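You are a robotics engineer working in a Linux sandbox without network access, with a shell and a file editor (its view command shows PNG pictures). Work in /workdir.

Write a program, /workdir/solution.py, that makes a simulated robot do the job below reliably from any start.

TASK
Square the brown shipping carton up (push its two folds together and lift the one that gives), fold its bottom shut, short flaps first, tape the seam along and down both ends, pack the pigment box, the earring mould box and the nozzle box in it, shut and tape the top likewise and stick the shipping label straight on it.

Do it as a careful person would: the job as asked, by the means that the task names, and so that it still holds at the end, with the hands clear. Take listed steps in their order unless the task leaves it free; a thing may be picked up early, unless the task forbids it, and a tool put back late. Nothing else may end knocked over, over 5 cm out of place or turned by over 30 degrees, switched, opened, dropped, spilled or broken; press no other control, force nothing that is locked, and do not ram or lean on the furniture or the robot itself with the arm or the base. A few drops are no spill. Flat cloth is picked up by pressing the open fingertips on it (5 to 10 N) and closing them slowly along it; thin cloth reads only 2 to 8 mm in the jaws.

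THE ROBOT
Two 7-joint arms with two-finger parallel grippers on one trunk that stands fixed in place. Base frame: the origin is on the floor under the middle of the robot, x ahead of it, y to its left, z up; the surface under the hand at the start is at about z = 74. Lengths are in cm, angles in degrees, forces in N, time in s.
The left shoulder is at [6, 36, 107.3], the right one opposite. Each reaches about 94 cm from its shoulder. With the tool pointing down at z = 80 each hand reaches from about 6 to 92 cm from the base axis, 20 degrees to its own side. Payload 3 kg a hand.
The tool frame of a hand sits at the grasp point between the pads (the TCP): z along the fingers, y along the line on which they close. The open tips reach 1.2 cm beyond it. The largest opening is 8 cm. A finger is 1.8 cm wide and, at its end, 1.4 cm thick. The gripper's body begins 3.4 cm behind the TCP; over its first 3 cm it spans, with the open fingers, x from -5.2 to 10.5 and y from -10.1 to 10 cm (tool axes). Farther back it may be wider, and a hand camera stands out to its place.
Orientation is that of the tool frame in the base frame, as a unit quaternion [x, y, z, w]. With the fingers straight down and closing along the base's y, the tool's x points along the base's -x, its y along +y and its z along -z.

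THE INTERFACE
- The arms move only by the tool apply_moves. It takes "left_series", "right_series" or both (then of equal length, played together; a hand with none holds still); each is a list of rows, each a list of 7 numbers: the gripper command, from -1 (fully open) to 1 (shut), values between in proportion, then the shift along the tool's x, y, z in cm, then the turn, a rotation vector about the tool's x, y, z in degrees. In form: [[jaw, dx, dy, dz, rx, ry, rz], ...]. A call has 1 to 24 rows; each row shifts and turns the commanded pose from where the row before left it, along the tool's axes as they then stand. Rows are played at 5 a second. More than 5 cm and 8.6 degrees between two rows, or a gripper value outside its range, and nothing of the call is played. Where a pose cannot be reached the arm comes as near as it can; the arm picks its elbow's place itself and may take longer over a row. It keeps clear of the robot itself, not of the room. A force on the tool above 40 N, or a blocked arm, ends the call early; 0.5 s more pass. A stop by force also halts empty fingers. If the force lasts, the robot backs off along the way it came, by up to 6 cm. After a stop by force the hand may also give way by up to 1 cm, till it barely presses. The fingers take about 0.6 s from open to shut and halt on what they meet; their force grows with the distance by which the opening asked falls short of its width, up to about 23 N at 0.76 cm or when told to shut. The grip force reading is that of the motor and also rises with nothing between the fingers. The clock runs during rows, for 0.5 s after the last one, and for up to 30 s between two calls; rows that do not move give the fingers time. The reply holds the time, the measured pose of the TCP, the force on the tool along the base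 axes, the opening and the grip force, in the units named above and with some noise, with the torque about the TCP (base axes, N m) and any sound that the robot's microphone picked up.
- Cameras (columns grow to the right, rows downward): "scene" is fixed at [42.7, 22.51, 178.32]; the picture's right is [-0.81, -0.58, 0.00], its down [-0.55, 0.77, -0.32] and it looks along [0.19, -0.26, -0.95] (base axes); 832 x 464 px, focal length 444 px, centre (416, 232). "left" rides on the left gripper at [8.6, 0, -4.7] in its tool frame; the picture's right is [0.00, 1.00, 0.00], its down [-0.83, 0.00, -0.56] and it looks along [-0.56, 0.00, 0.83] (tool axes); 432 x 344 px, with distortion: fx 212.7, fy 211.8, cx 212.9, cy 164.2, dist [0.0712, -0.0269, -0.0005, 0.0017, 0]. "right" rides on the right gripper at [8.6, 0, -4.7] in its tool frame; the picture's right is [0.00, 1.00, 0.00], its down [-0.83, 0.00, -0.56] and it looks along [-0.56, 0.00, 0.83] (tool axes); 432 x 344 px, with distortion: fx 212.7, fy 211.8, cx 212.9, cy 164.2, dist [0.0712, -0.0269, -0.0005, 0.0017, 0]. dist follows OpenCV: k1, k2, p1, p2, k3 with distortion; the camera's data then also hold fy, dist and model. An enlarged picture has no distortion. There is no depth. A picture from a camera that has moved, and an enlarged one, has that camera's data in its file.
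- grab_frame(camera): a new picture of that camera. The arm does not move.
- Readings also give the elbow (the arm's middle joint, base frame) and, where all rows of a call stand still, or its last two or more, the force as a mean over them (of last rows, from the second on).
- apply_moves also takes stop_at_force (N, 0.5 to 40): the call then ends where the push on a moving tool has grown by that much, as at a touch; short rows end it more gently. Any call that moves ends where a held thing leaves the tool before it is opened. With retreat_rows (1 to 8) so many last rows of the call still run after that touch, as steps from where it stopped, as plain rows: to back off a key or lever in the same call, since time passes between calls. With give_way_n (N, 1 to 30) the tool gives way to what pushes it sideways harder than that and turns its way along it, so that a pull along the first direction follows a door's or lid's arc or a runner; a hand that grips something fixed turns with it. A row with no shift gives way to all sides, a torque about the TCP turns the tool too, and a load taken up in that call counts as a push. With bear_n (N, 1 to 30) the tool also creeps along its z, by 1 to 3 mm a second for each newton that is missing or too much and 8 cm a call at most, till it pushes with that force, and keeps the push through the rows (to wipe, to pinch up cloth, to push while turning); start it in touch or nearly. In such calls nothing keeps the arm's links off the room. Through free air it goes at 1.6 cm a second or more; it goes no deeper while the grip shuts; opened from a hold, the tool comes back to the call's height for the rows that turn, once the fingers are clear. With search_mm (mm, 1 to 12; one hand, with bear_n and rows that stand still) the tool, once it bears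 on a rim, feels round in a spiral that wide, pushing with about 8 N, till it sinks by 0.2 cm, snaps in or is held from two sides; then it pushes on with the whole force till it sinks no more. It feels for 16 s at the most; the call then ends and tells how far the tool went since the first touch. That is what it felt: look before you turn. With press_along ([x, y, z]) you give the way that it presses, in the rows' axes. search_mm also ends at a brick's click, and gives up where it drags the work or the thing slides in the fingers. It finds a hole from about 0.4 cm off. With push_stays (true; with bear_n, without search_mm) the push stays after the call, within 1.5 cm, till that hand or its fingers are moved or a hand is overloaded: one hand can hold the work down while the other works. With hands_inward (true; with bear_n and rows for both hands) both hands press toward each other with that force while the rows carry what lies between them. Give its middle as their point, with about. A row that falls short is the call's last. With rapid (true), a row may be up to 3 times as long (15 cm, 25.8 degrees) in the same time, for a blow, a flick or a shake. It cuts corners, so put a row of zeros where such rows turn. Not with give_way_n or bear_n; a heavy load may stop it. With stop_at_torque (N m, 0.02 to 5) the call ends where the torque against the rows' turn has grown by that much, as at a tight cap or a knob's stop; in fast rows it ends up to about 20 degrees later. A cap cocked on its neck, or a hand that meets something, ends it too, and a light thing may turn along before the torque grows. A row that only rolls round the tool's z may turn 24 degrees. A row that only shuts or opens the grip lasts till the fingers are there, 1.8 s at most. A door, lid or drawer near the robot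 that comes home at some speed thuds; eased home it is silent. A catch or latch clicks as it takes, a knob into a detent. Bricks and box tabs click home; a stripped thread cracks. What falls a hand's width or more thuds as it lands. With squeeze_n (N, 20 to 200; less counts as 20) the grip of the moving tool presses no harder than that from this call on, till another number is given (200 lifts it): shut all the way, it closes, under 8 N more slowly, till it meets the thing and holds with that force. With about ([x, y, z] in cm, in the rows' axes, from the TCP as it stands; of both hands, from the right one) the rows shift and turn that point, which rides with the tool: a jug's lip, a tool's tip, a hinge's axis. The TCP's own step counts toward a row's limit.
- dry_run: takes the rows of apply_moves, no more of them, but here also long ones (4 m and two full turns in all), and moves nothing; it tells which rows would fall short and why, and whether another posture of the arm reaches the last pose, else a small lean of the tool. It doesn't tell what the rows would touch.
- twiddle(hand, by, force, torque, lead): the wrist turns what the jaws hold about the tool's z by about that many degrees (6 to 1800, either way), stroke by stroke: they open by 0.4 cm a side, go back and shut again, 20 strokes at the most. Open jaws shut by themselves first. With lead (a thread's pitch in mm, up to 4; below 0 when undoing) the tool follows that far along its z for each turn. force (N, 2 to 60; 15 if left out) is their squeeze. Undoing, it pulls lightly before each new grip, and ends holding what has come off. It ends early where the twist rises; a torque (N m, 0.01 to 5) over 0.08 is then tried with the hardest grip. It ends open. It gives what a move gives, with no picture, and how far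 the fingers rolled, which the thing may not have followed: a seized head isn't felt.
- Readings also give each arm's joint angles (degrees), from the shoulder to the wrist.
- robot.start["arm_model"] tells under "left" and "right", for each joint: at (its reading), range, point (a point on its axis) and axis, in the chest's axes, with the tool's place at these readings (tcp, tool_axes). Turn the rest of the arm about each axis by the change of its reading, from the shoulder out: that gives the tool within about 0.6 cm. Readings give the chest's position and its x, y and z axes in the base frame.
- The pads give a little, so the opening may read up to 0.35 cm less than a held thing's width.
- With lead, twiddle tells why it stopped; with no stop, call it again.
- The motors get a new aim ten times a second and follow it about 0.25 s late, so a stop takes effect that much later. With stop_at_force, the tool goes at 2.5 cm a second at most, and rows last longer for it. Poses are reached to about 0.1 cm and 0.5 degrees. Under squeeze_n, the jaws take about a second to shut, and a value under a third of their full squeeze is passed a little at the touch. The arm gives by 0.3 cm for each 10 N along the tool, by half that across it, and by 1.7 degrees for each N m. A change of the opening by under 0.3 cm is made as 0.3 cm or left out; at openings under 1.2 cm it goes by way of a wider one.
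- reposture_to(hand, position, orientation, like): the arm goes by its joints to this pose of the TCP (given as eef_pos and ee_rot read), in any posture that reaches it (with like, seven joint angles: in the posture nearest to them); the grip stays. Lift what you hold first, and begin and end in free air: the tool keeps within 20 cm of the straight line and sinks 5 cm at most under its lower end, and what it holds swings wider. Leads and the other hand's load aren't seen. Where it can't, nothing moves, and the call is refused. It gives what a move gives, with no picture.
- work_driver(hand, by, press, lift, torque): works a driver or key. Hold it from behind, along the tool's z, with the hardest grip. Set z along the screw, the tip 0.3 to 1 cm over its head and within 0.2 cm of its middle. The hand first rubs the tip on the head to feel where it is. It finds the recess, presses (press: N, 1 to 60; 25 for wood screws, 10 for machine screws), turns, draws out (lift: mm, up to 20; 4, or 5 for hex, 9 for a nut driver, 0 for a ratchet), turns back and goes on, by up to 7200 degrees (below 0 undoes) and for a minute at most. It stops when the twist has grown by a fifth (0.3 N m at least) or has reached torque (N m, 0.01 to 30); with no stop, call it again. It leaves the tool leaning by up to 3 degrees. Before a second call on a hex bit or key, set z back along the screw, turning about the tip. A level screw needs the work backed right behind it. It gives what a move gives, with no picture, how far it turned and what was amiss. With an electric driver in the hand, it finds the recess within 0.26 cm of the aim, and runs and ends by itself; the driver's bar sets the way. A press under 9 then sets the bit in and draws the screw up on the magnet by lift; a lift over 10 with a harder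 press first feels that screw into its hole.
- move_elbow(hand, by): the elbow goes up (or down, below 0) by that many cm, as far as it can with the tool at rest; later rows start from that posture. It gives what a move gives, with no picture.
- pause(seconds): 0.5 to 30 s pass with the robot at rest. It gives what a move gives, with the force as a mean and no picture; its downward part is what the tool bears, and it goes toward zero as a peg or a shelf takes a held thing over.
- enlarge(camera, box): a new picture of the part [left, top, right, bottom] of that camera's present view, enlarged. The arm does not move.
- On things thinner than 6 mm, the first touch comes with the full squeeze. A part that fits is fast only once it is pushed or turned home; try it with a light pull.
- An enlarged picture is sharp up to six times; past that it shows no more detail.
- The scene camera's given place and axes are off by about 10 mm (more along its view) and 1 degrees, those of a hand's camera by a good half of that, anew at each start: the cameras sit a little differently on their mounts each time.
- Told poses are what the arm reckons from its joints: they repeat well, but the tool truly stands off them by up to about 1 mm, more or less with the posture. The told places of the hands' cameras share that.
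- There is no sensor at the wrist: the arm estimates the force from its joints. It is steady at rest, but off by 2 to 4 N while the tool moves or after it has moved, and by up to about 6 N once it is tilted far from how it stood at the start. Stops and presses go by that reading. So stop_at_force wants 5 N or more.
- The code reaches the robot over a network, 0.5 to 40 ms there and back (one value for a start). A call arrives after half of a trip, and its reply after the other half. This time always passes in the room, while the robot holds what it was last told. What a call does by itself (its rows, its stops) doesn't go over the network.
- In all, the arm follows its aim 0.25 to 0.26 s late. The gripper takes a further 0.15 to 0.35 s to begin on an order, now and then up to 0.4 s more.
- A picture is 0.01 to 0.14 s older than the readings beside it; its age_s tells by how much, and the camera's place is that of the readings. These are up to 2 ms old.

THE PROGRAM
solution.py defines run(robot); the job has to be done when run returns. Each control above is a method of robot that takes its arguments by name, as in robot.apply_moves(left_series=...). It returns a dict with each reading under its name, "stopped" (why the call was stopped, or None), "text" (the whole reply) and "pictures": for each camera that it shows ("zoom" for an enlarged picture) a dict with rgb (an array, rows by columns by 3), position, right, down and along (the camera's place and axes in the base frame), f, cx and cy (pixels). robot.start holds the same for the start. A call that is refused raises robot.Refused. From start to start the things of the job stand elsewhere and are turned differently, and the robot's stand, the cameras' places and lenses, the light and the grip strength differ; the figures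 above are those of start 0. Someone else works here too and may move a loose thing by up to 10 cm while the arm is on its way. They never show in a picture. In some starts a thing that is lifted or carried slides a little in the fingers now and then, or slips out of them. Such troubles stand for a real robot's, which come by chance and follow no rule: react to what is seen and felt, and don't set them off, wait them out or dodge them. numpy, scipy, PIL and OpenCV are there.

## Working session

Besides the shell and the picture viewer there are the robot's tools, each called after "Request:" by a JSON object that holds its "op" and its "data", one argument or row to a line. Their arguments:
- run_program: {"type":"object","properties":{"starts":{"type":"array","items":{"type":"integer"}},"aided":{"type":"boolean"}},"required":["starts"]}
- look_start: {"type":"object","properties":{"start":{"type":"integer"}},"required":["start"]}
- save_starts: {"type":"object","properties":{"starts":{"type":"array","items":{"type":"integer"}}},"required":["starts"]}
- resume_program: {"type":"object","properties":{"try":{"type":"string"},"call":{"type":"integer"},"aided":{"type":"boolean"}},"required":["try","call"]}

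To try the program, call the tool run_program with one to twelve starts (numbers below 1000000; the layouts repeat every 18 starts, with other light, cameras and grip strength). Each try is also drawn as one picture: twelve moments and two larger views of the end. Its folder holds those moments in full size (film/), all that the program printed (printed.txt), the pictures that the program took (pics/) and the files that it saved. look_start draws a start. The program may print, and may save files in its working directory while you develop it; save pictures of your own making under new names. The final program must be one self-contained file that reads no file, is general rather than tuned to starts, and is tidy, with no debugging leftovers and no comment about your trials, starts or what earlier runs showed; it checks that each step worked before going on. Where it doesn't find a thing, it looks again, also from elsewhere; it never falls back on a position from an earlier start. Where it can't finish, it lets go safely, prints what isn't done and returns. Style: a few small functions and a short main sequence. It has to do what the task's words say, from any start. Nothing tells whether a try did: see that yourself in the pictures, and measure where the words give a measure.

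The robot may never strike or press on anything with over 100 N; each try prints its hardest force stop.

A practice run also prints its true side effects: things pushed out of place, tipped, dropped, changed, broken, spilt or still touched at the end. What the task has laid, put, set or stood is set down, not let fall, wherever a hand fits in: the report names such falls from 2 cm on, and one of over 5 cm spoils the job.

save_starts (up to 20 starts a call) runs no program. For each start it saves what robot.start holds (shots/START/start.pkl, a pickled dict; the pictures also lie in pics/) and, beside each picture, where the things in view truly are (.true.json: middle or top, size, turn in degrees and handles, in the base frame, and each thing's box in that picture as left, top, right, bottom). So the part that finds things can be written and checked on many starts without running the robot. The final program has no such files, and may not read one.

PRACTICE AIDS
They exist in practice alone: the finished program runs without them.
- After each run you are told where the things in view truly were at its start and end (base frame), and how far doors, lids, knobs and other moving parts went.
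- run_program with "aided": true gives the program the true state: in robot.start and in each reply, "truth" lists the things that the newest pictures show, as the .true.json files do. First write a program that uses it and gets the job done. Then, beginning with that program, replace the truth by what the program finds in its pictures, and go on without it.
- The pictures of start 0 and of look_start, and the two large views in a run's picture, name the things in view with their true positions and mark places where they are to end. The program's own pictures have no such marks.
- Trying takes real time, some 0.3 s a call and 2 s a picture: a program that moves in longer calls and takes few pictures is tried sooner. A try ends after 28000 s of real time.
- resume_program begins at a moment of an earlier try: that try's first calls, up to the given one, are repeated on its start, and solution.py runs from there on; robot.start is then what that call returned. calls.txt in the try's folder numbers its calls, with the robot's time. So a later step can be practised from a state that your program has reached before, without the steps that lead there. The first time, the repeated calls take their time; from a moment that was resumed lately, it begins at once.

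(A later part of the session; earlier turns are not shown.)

```bash
cd /workdir; cat runs/083_start0/log.txt
```

```text
== 0 find the things call 0 t 0
  L1 tape gu q1.00 [61 23  5] err [-2.41  1.34  0.53] 
  L2 carton q1.00 [ 57   0 -77   3] err [-2.45  1.34 -0.29] BW=178
  L3 tape gu q1.00 [64 21  5] err [-0.09 -0.    0.5 ] 
  L4 label f q0.71 [ 71  39 -28] err [ 0.64 -0.18 -0.5 ] 
  L5 pigment q1.00 [ 82 -18 -43] err [0.02 0.04 0.59] 
  L6 earring q0.89 [ 79 -35  77] err [-0.12 -0.01  0.85] 
  L7 nozzle  q0.96 [77  1  8] err [-0.03 -0.09  3.  ] 
== 1 square the carton up call 34 t 44
  L8 carton q0.94 [ 59  -2 -77   2] err [ 0.03 -0.12 -0.38] BW=178
   . 40 square_up:680 l[-4 12 -1] r[  3 -12   0]
   . 41 square_up:681 l[-4 11  1] r[  3 -10   0]
   . 42 square_up:682 l[-2  3  3] r[ 1 -8  2]
   . 43 square_up:682 r[-1 -3  7]
   . 44 square_up:683 r[-1  0  5]
   . 45 square_up:684 r[ 0 -1  5]
   . 46 square_up:685 r[-3 -2 11]
  L9 carton q0.96 [ 62 -13 -77  91] err [-0.07  0.05 -0.32] 
== 2 stand it up call 55 t 91
   . 57 reposture:246 r[-2  0  5]
   . 58 face_each_other:704 r[0 2 5]
  L10 carton q0.83 [ 62 -13 -77  91] err [-0.14  0.08 -0.14] 
   . 62 flip:714 r[ 0 -1  5]
   . 63 flip:715 l[-3 12  2] r[  3 -10   6]
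   . 64 flip:716 l[ 1 11 -1] r[  2 -10   6]
   . 65 flip:716 l[ 4 11  0] r[  0 -10   5]
   . 66 flip:717 l[ 2 11  2] r[  0 -11  11]
   . 67 flip:718 r[-1  1  5]
   . 69 travel:240  right hand out of reach, approached as far as the arm can: row 3 (row 3: joint 7 at its end (1 is at the shoulder); short by 0.3 cm and 4.0 degrees)
   . 70 reposture:246 r[0 2 4]
  L11 carton q0.97 [ 59 -16  90  90   2   2   0   0] err [-0.   -0.04 -0.08] 
== 3 turn it lengthwise call 74 t 129
  L12 carton q0.86 [ 59 -16  91  88   1   1  -3  -1] err [ 0.01 -0.01  0.54] 
  L13 carton q0.94 [ 59 -17  22  87   0   1  -1   0] err [-0.19 -0.15  0.73] 
== 4 open the long bottom flaps out call 89 t 150
  L14 carton q0.81 [ 59 -17  21  87   0   0  -1   0] err [-0.27 -0.18  0.47] 
   . 95 spread_long_flaps:803 r[-2  1  5]
  L15 carton q0.92 [ 59 -16  22  87 -52   2 -52   0] err [-0.3  -0.1  -0.11] BBF=-53 BW=93 FBF=-53 LW=87 RW=87
== 5 fold the far bottom flap call 104 t 170
  L16 carton q0.93 [ 59 -17  22  87 -55   0 -53   0] err [-0.33 -0.26  0.16] BBF=-53 BW=93 FBF=-53 LW=87 RW=87
   . 110 fold_short_flap:825 r[0 1 6]
  L17 carton q0.95 [ 59 -17  22  87 -53  66 -52   1] err [-0.28 -0.09  0.08] BBF=-53 FBF=-53 LBF=64
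== 6 fold the near bottom flap call 120 t 199
  L18 carton q0.93 [ 59 -17  22  88 -54  70 -53   0] err [-0.17 -0.19 -0.14] BBF=-53 FBF=-53 LBF=64
   . 126 fold_short_flap:825 r[1 0 8]
   . 127 fold_short_flap:826 r[0 2 4]
  L19 carton q0.96 [ 59 -16  22  87 -52  73 -52  65] err [-0.24 -0.04  0.  ] BBF=-53 FBF=-53 LBF=64 RBF=64
== 7 fold the long bottom flaps call 136 t 228
  L20 carton q0.80 [ 59 -16  22  87 -53  64 -53  68] err [-0.33 -0.03  0.16] BBF=-53 FBF=-53 LBF=64 RBF=64
   . 143 fold_long_flaps:859 r[0 2 7]
   . 144 push:850 l[-4  2 12] r[3 1 5]
   . 145 fold_long_flaps:861 l[-3  1 12]
   . 146 push:850 l[-3  2  9] r[ 3 -3 13]
  L21 carton q0.93 [ 58 -17  12  87  52  73  51  76] err [-0.31 -0.09  0.2 ] BBF=50 FBF=51
== 8 tape the bottom call 155 t 268
  L22 tape gu q1.00 [64 21  4] err [-0.08 -0.01  0.47] 
  L23 tape gu q0.98 [64 21  5] err [-0.01  0.01  0.78] 
   . 166 rise:235 r[ 0  2 -4]
  L24 grip q0.75 roller [-17.47  -3.28   5.58] true [-17.44  -3.36   5.62]
     roller 172 [14.18  0.12  8.05] F [1.7 0.2 0.7]
  L25 carton q0.92 [ 58 -17  12  88  52  76  51  78] err [-0.23 -0.06  0.1 ] BBF=50 FBF=51
     roller 175 [13.67  0.02 -4.33] F [ 0.3 -1.1  1. ]
     roller 176 [13.57  0.08 -4.28] F [-0.5  1.5  0.5]
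     roller 177 [13.56  0.08 -4.27] F [-0.7  1.5  0.4]
     roller 178 [11.25 -0.08 -4.23] F [7.  0.6 0.6]
     roller 179 [11.13 -0.05 -0.96] F [ 4.7  0.4 -2.6]
     roller 180 [6.05 0.18 1.27] F [ 2.2 -0.5 11.8]
     roller 181 [6.03 0.22 1.27] F [ 1.3  0.2 12.6]
     roller 182 [5.97 0.17 1.27] F [ 3.1  1.  12.7]
     roller 183 [5.98 0.08 1.28] F [ 2.8 -0.9 12.6]
   . 184 lay_tape:966  heard: rip, rip, rip, rip
     roller 184 [-5.84  0.17  0.9 ] F [2.7 1.2 8.9]
     roller 185 [-9.71  0.17  1.04] F [-0.1 -0.4  5. ]
     roller 186 [-12.51   0.18  -1.48] F [-0.8  1.8  1.9]
     roller 187 [-11.36   0.17  -1.7 ] F [-4.4  1.6  1. ]
     roller 188 [-11.09   0.19  -3.93] F [-2.4  1.1  2.9]
     roller 189 [-11.1    0.17  -4.68] F [-1.6  2.3  0.3]
     roller 190 [-11.01   0.12  -4.61] F [-2.8  1.  -1.4]
     roller 191 [-11.02   0.09  -4.67] F [-2.3  0.5 -1.6]
   . 192 lay_tape:974  heard: snap
     roller 192 [-11.03   0.15  -4.63] F [-3.3 -0.   0.4]
     roller 193 [-16.04   0.21   0.08] F [-0.4  0.7 -1.9]
  L26 carton q0.85 [ 58 -17  12  87  80  89  86  89] err [-0.34 -0.15  0.27] 
== 9 put the tape gun back call 207 t 386
  L27 tape gu q1.00 [64 21  5] err [-0.04  0.01 -0.22] 
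== 10 turn it over call 211 t 394
  L28 carton q0.92 [ 58 -17  12  87  80  89  80  89] err [-0.32 -0.1   0.11] 
   . 218 flip:714 r[0 2 5]
   . 219 flip:715 l[0 9 0] r[ 3 -8  2]
   . 220 flip:716 l[ 1  9 -2] r[ 2 -8  6]
   . 221 flip:716 l[-4 10 -2] r[ 5 -7  6]
   . 222 flip:717 l[-1 10  0] r[ 5 -7  4]
  L29 carton q0.96 [ 58 -17  11  92   3   2   0   0] err [ 0.21  0.1  -0.1 ] 
== 11 open the long top flaps out call 231 t 430
  L30 carton q0.94 [ 58 -17  11  92   2   0   0   1] err [ 0.1   0.06 -0.09] 
   . 237 spread_long_flaps:803 l[2 0 5] r[1 2 6]
  L31 carton q0.95 [ 58 -17  11  92 -54   2 -52   0] err [ 0.16  0.09 -0.24] BTF=-53 FTF=-53
== 12 pack the pigment box call 246 t 449
  inside pigment scene 0.0
  L32 pigment q1.00 [ 82 -18 -44] err [0.03 0.02 0.39] 
  L33 carton q0.99 [ 58 -17  11  92 -54   1 -52   1] err [ 0.17  0.02 -0.28] BTF=-53 FTF=-53
  L34 carton q0.96 [ 58 -29   8  92 -53   2 -52   0] err [0.22 0.1  0.  ] BTF=-53 FTF=-53
  L35 pigment q0.63 [ 82 -19 -43] err [ 0.13 -0.09  0.79] 
  L36 carton q0.80 [ 58 -29   8  92 -54   1 -45   1] err [0.21 0.06 0.18] BTF=-53 FTF=-53
   . 281 lower_into:1065 r[1 2 7]
  inside pigment right 45.0
  L37 carton q0.96 [ 58 -29   8  92 -53   1 -52   1] err [ 0.21  0.1  -0.04] BTF=-53 FTF=-53
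== 13 pack the earring mould box call 291 t 533
  inside earring scene 0.0
  L38 earring q0.89 [ 79 -35  76] err [-0.13 -0.01  0.2 ] 
  L39 earring q0.62 [ 79 -35  77] err [-0.12 -0.25  0.65] 
  L40 carton q0.79 [ 58 -29   8  90 -45  13 -53   4] err [ 0.02 -0.06  0.16] BTF=-53 FTF=-53
   . 308 lower_into:1065 r[-2  0 11]
  inside earring right 32.9
  L41 carton q0.96 [ 58 -29   8  92 -53   2 -53   0] err [ 0.24  0.09 -0.03] BTF=-53 FTF=-53
== 14 pack the nozzle box call 318 t 580
  inside nozzle  scene 0.1
  L42 nozzle  q0.96 [77  1  6] err [-0.01 -0.09  0.6 ] 
  L43 nozzle  q1.00 [77  1  5] err [-0.11  0.02 -0.02] 
  L44 carton q0.90 [ 58 -29   8  92 -45   0 -52   1] err [ 0.2  -0.07  0.05] BTF=-53 FTF=-53
   . 337 lower_into:1065 r[ 1  2 22]
  inside nozzle  right 35.2
  L45 carton q0.98 [ 58 -29   8  92 -53   1 -53   0] err [ 0.26  0.13 -0.04] BTF=-53 FTF=-53
== 15 bring the carton back call 347 t 632
  L46 carton q0.96 [ 58 -29   8  93 -53   1 -52   1] err [ 0.24  0.1  -0.09] BTF=-53 FTF=-53
   . 357 rise:235  stopped in row 5 (right hand): the force on the tool passed its limit at 47 N (the readings are from after the stop) (hand on the other arm); the commanded pose is now the measured one
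  L47 carton q0.96 [ 59 -17  19  92 -53   2 -52   1] err [ 0.26  0.24 -0.19] BTF=-53 FTF=-53
== 16 fold the far top flap call 362 t 662
  L48 carton q0.93 [ 59 -17  19  92 -53   2 -52   0] err [0.33 0.19 0.06] BTF=-53 FTF=-53
   . 368 fold_short_flap:825 r[-2  1  5]
   . 369 fold_short_flap:826 r[-8 -5 25]
  L49 carton q0.97 [ 59 -17  19  92 -53  66 -52   1] err [ 0.13  0.18 -0.05] BTF=-53 FTF=-53 RTF=56
== 17 fold the near top flap call 378 t 693
  L50 carton q0.98 [ 59 -17  19  92 -54  69 -52   1] err [ 0.21  0.14 -0.22] BTF=-53 FTF=-53 RTF=56
   . 384 fold_short_flap:825 r[0 0 6]
  L51 carton q0.99 [ 59 -17  19  92 -53  71 -52  66] err [ 0.19  0.13 -0.12] BTF=-53 FTF=-53 LTF=64 RTF=56
== 18 fold the long top flaps call 394 t 723
  L52 carton q0.90 [ 59 -17  19  92 -53  67 -53  63] err [0.19 0.07 0.14] BTF=-53 FTF=-53 LTF=64 RTF=56
   . 401 fold_long_flaps:859 r[-2  0  6]
   . 402 push:850 l[-1  6 10] r[ 1 -2  4]
   . 403 fold_long_flaps:861 l[ 0  4 11]
   . 404 push:850 l[ 0  5 10] r[-1 -2 17]
  L53 carton q0.96 [ 60 -18  19  92  52  82  50  81] err [0.26 0.04 0.4 ] BTF=50 FTF=51
== 19 tape the top call 413 t 765
  L54 tape gu q1.00 [64 21  5] err [-0.04  0.01 -0.23] 
  L55 tape gu q0.99 [64 21  5] err [0.   0.02 0.  ] 
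   . 424 rise:235 r[ 1  0 -5]
  L56 grip q0.77 roller [-17.44  -3.28   5.58] true [-17.43  -3.3    5.77]
     roller 430 [13.96  0.11  8.16] F [ 0.3  0.1 -1.4]
  L57 carton q0.96 [ 60 -18  19  93  51  82  51  81] err [ 0.3   0.08 -0.14] BTF=50 FTF=51
     roller 433 [13.49  0.03 -4.21] F [0.7 1.4 0.4]
     roller 434 [13.5   0.08 -4.17] F [1.5 0.3 0.4]
     roller 435 [13.47  0.1  -4.15] F [ 1.6  0.5 -0.3]
     roller 436 [11.35  0.01 -4.24] F [6.4 0.6 0.1]
     roller 437 [11.29  0.05 -1.  ] F [ 4.7 -0.  -0.8]
     roller 438 [6.31 0.15 1.25] F [ 2.3  0.6 13.6]
     roller 439 [6.3  0.15 1.26] F [ 1.9  0.6 14.7]
     roller 440 [6.25 0.11 1.26] F [ 0.6  1.4 13.8]
     roller 441 [6.23 0.12 1.25] F [ 0.9  0.5 12.8]
   . 442 lay_tape:966  heard: rip, rip, rip, rip
     roller 442 [-5.84  0.14  0.92] F [2.9 0.5 7.5]
     roller 443 [-9.66  0.18  0.96] F [1.8 0.7 6.4]
     roller 444 [-12.35   0.21  -1.46] F [ 1.1 -0.1  1.4]
     roller 445 [-11.15   0.27  -1.64] F [-3.8  0.9  2.4]
     roller 446 [-10.81   0.26  -3.88] F [-3.5 -0.1  0.8]
   . 447 lay_tape:974  heard: snap, rip
     roller 447 [-10.81   0.28  -4.68] F [-1.8 -1.2  1.5]
     roller 448 [-10.74   0.22  -4.64] F [-3.  -0.5  0. ]
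     roller 449 [-10.65   0.12  -4.65] F [-1.8 -0.7  0.9]
   . 450 lay_tape:974  heard: snap
     roller 450 [-10.73   0.1   -4.67] F [-2.7 -0.5  0.4]
     roller 451 [-15.88   0.12   0.06] F [ 2.3  0.6 -0.5]
  L58 carton q0.94 [ 60 -18  19  91  83  89  85  89] err [0.26 0.14 0.19] 
== 20 put the tape gun back call 465 t 877
  L59 tape gu q1.00 [64 21  5] err [-0.05  0.05  0.58] 
== 21 take the label call 469 t 885
  L60 label f q0.71 [ 71  39 -28] err [ 0.64 -0.18 -0.39] 
  L61 label q0.98 [ 67  41 -28] err [-0.28  0.04 -0.1 ] 
   . 476 grip:228 l[ 1 -3  5]
  L62 label q0.07 [ 67  41 -28] err [ 34.72 -11.36 -28.1 ] 
== 22 stick the label on call 481 t 908
  L63 carton q0.93 [ 60 -18  19  91  82  89  83  89] err [0.27 0.17 0.1 ] 
  L64 carton q0.97 [ 60 -18  19  92  81  89  83  89] err [0.24 0.13 0.21] 
   . 494 stick_label:1155 r[ 3 -2 12]
   . 495 grip:228 r[ 2 -2 13]
   . 496 stick_label:1158 r[ 2 -2 13]
   . 497 stick_label:1159 r[ 2 -2 12]
   . 499 stick_label:1160 r[-1  1  6]
== 23 see it sit straight call 500 t 956
  L65 carton q0.86 [ 60 -18  19  91  82  89  83  89] err [0.2  0.19 0.24] 
  L66 label q0.86 [ 56 -15  19] err [-0.01  0.07  0.45] 
FINISHED 511
```

View /workdir/runs/083_start0/film.png

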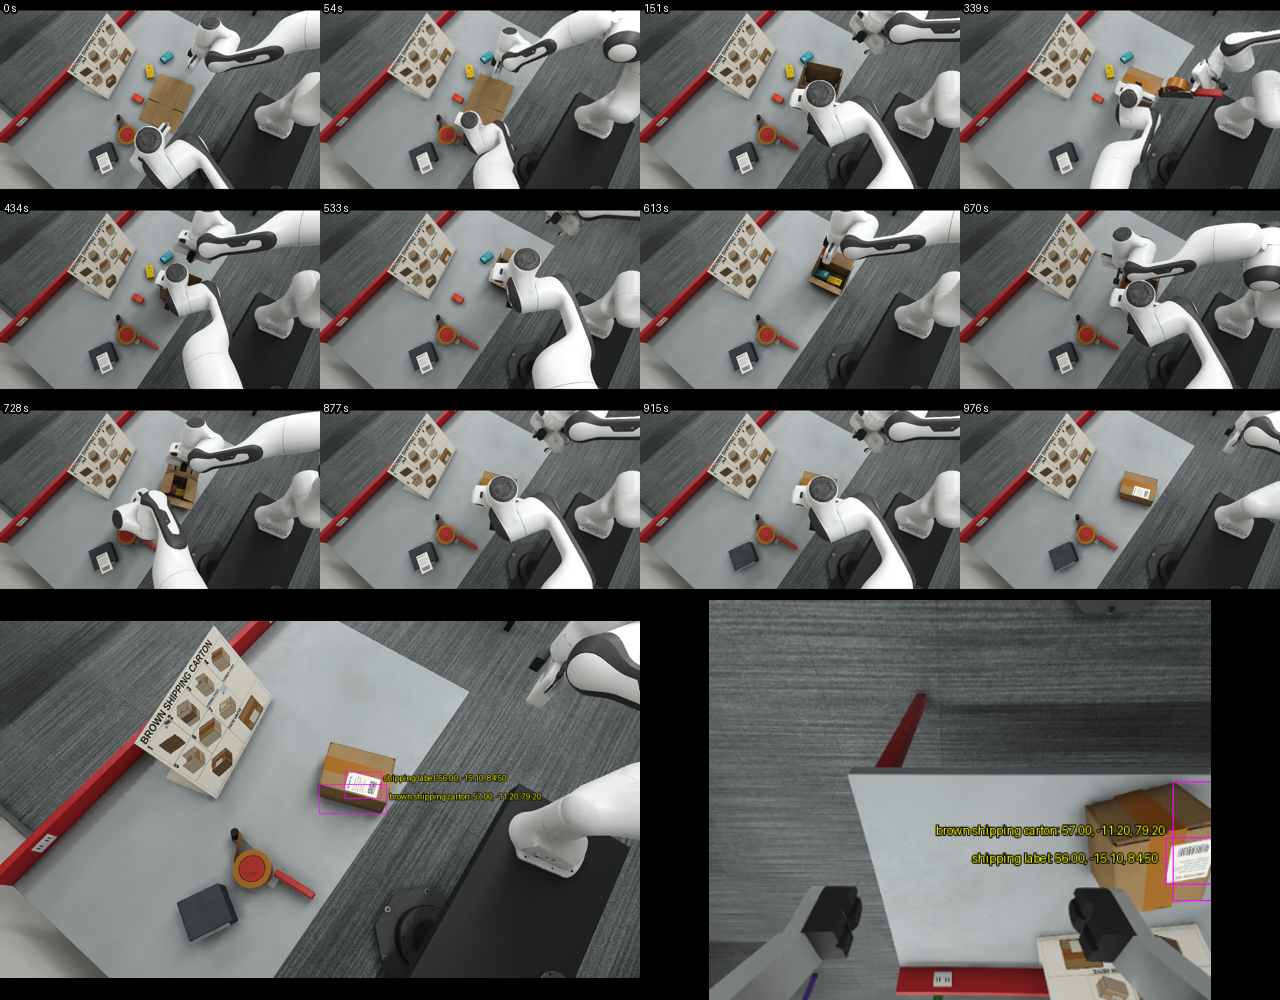

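```bash
cd /workdir && cat runs/083_start1/log.txt | cut -c1-330; echo; grep -v roller runs/083_start3/log.txt | cut -c1-330
```

```text
== 0 find the things call 0 t 0
  L1 tape gu q0.88 [44 12 -4] err [-0.18  0.48  0.1 ] 
  L2 carton q0.86 [ 37 -16 -72  -5] err  BW=178
  L3 tape gu q1.00 [44 12 -4] err [ 0.21  0.09 -0.29] 
  L4 label f q0.73 [43 33 12] err [ 0.74 -0.09 -0.34] 
  L5 pigment q0.86 [ 61 -16 -89] err [ 0.12 -0.22  0.55] 
  L6 earring q0.91 [ 62 -28  40] err [ 0.08 -0.18 -0.5 ] 
  L7 nozzle  q1.00 [57 -7  4] err [ 0.2  -0.11 -1.05] 
== 1 square the carton up call 34 t 44
  L8 carton q0.90 [ 36 -17 -73   2] err [ 0.01 -0.04  0.14] BW=178
   . 40 square_up:680 l[-5 13  4] r[  4 -15   0]
   . 41 square_up:681 l[-5 11  3] r[  4 -14   1]
   . 42 square_up:682 l[-3  3  3] r[ 1 -6  5]
   . 43 square_up:682 l[-3  4 -2] r[ 0 -4 12]
   . 44 square_up:683 r[ 1  0 13]
   . 45 square_up:684 r[ 0 -1  5]
   . 46 square_up:685 r[-1 -2 10]
  L9 carton q0.95 [ 39 -29 -73  92] err [ 0.02 -0.14 -0.26] 
== 2 stand it up call 55 t 93
   . 58 face_each_other:704  left hand out of reach, approached as far as the arm can: row 2 (row 2: joint 5 at its end (1 is at the shoulder); short by 1.5 cm and 0.0 degrees)
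Trying to stand it up: a hand could not get where it had to
  L10 carton q0.95 [ 39 -29 -73  92] err [ 0.02 -0.14 -0.22] 
   . 72 face_each_other:704  left hand out of reach, approached as far as the arm can: row 2 (row 2: joint 5 at its end (1 is at the shoulder); short by 1.5 cm and 0.0 degrees)
Trying to stand it up: a hand could not get where it had to
  L11 carton q0.95 [ 39 -29 -73  92] err [ 0.03 -0.13 -0.23] 
   . 86 face_each_other:704  left hand out of reach, approached as far as the arm can: row 2 (row 2: joint 5 at its end (1 is at the shoulder); short by 1.3 cm and 0.0 degrees)
Trying to stand it up: a hand could not get where it had to
FAILED stand it up

== 0 find the things call 0 t 0
  L1 tape gu q0.92 [65 12 -7] err [-3.51  1.52  0.24] 
  L2 carton q0.92 [ 61 -22 -88  -1] err [-3.39  1.77  0.54] BW=178
  L3 tape gu q1.00 [69 11 -7] err [0.15 0.08 0.36] 
  L4 label f q0.73 [72 28  4] err [0.72 0.13 0.45] 
  L5 pigment q0.76 [ 70  -4 -60] err [ 0.36 -0.06  2.08] 
  L6 earring q0.87 [ 83 -19  76] err [ 0.21 -0.09 -0.5 ] 
  L7 nozzle  q0.94 [ 82  -4 -42] err [0.35 0.   3.03] 
== 1 square the carton up call 34 t 44
  L8 carton q0.94 [ 64 -24 -89   2] err [-0.03 -0.06  0.23] BW=178
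   . 41 square_up:680 l[-2 15  2] r[  2 -12  -3]
   . 42 square_up:681 l[-1 14  1] r[  0 -12  -1]
   . 43 square_up:682 l[0 5 2] r[-1 -5  8]
   . 44 square_up:682 l[0 6 0] r[-1 -4 12]
   . 45 square_up:683 r[-1 -1 10]
   . 46 square_up:684 r[-1  0  6]
   . 47 square_up:685 r[-3 -1 10]
  L9 carton q0.93 [ 64 -28 -89  91] err [0.26 0.03 0.33] 
== 2 stand it up call 56 t 92
   . 57 reposture:246 l[-1  4  3]
   . 58 reposture:246 r[ 0 -3 -4]
   . 59 face_each_other:704 l[0 6 2] r[ 3 -4 -2]
  L10 carton q0.84 [ 64 -28 -89  91] err [0.13 0.06 0.29] 
   . 63 flip:714 r[ 2 -3 -4]
   . 64 flip:715 l[-2 15  5] r[  2 -12  -3]
   . 65 flip:716 l[ 0 14  2] r[  3 -12  -2]
   . 66 flip:716 l[ 0 12  3] r[  4 -13  -4]
   . 67 flip:717 l[-2 13  6] r[  4 -13  -3]
   . 68 flip:718 r[ 4 -2 -4]
   . 69 flip:719 l[0 4 1] r[ 3 -4 -3]
   . 70 travel:240 l[-2  4  4] r[ 4 -5 -4] right hand out of reach, approached as far as the arm can: row 3 (row 3: joint 7 at its end (1 is at the shoulder); short by 0.4 cm and 5.0 degrees)
   . 71 reposture:246 r[ 4 -3 -4]
  L11 carton q0.81 [ 62 -31  90  90   2   2  -1   2] err [ 0.22 -0.12 -0.07] 
== 3 turn it lengthwise call 75 t 130
  L12 carton q0.82 [ 61 -30  90  89   0   0  -3  -1] err [0.11 0.   0.47] 
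  L13 carton q0.77 [ 61 -31   5  90   2   2  -2  -1] err [ 0.24 -0.35 -0.29] 
== 4 open the long bottom flaps out call 91 t 154
  L14 carton q0.78 [ 61 -30   5  90   1   1   0   0] err [-0.07 -0.13 -0.21] 
   . 97 spread_long_flaps:803 l[0 2 5] r[-2  0  4]
  L15 carton q0.86 [ 61 -31   4  90 -52   1 -52  -1] err [ 0.14 -0.11 -0.9 ] BBF=-54 FBF=-53
== 5 fold the far bottom flap call 106 t 174
  L16 carton q0.78 [ 61 -31   5  88 -53   0 -51   1] err [-0.03 -0.1   0.24] BBF=-54 FBF=-53
   . 112 fold_short_flap:825 r[ 0 -1  6]
  L17 carton q0.86 [ 61 -31   4  89 -52  66 -51   0] err [-0.06 -0.12 -0.7 ] BBF=-54 FBF=-53 LBF=64
== 6 fold the near bottom flap call 122 t 203
  L18 carton q0.89 [ 61 -31   4  90 -52  68 -52   0] err [-0.03 -0.13 -0.92] BBF=-54 FBF=-53 LBF=64
   . 128 fold_short_flap:825 r[-2  0  6]
  L19 carton q0.89 [ 61 -31   4  89 -51  69 -51  65] err [-0.08 -0.13 -0.8 ] BBF=-54 FBF=-53 LBF=64 RBF=64
== 7 fold the long bottom flaps call 138 t 233
  L20 carton q0.83 [ 61 -31   5  89 -53  63 -52  65] err [-0.15 -0.12 -0.17] BBF=-54 FBF=-53 LBF=64 RBF=64
   . 144 fold_long_flaps:858 l[-1  5 -1]
   . 146 push:850 l[ 2  5 -2] left hand out of reach, approached as far as the arm can: row 9 (row 9: the arm is stretched; short by 1.0 cm and 0.0 degrees)
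Trying to fold the long bottom flaps: a hand could not get where it had to
   . 148 rise:235  left hand out of reach, approached as far as the arm can: row 2 (row 2: the arm is stretched; short by 2.3 cm and 0.0 degrees)
  L21 carton q0.87 [ 60 -30   1  87 -51  64 -31  65] err [-0.25 -0.13 -0.18] BBF=-53 BW=93 FBF=-30 LBF=64 LW=87 RBF=64 RW=87
  L22 carton q0.85 [ 60 -30   1  87 -53  62 -31  65] err [-0.29 -0.1   0.44] BBF=-53 BW=93 FBF=-30 LBF=64 LW=87 RBF=64 RW=87
   . 164 push:850 l[-1  5  1] r[-1 -3  3] left hand out of reach, approached as far as the arm can: row 6 (row 6: the arm is stretched; short by 0.8 cm and 0.0 degrees)
Trying to fold the long bottom flaps: a hand could not get where it had to
   . 166 rise:235 l[0 4 1] left hand out of reach, approached as far as the arm can: row 1 (row 1: the arm is stretched; short by 1.2 cm and 0.0 degrees)
   . 167 rise:235  left hand out of reach, approached as far as the arm can: row 2 (row 2: the arm is stretched; short by 2.7 cm and 0.0 degrees)
   . 168 rise:235 l[0 5 1] left hand out of reach, approached as far as the arm can: row 1 (row 1: the arm is stretched; short by 1.0 cm and 0.0 degrees)
   . 169 rise:235  left hand out of reach, approached as far as the arm can: row 1 (row 1: the arm is stretched; short by 2.6 cm and 0.0 degrees)
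  L23 carton q0.82 [ 61 -33 -13  87 -51  64 -30  65] err [-0.27  0.01 -0.  ] BBF=-53 BW=93 FBF=-29 LBF=64 LW=87 RBF=64 RW=87
   . 179 travel:240  left hand out of reach, approached as far as the arm can: row 8 (row 8: the arm is stretched; short by 1.2 cm and 5.0 degrees)
Trying to fold the long bottom flaps: a hand could not get where it had to
   . 180 <lambda>:1177  left hand out of reach, approached as far as the arm can: row 1 (row 1: the arm is stretched; short by 0.6 cm and 0.0 degrees)
While backing off: a hand could not get where it had to
FAILED fold the long bottom flaps
```

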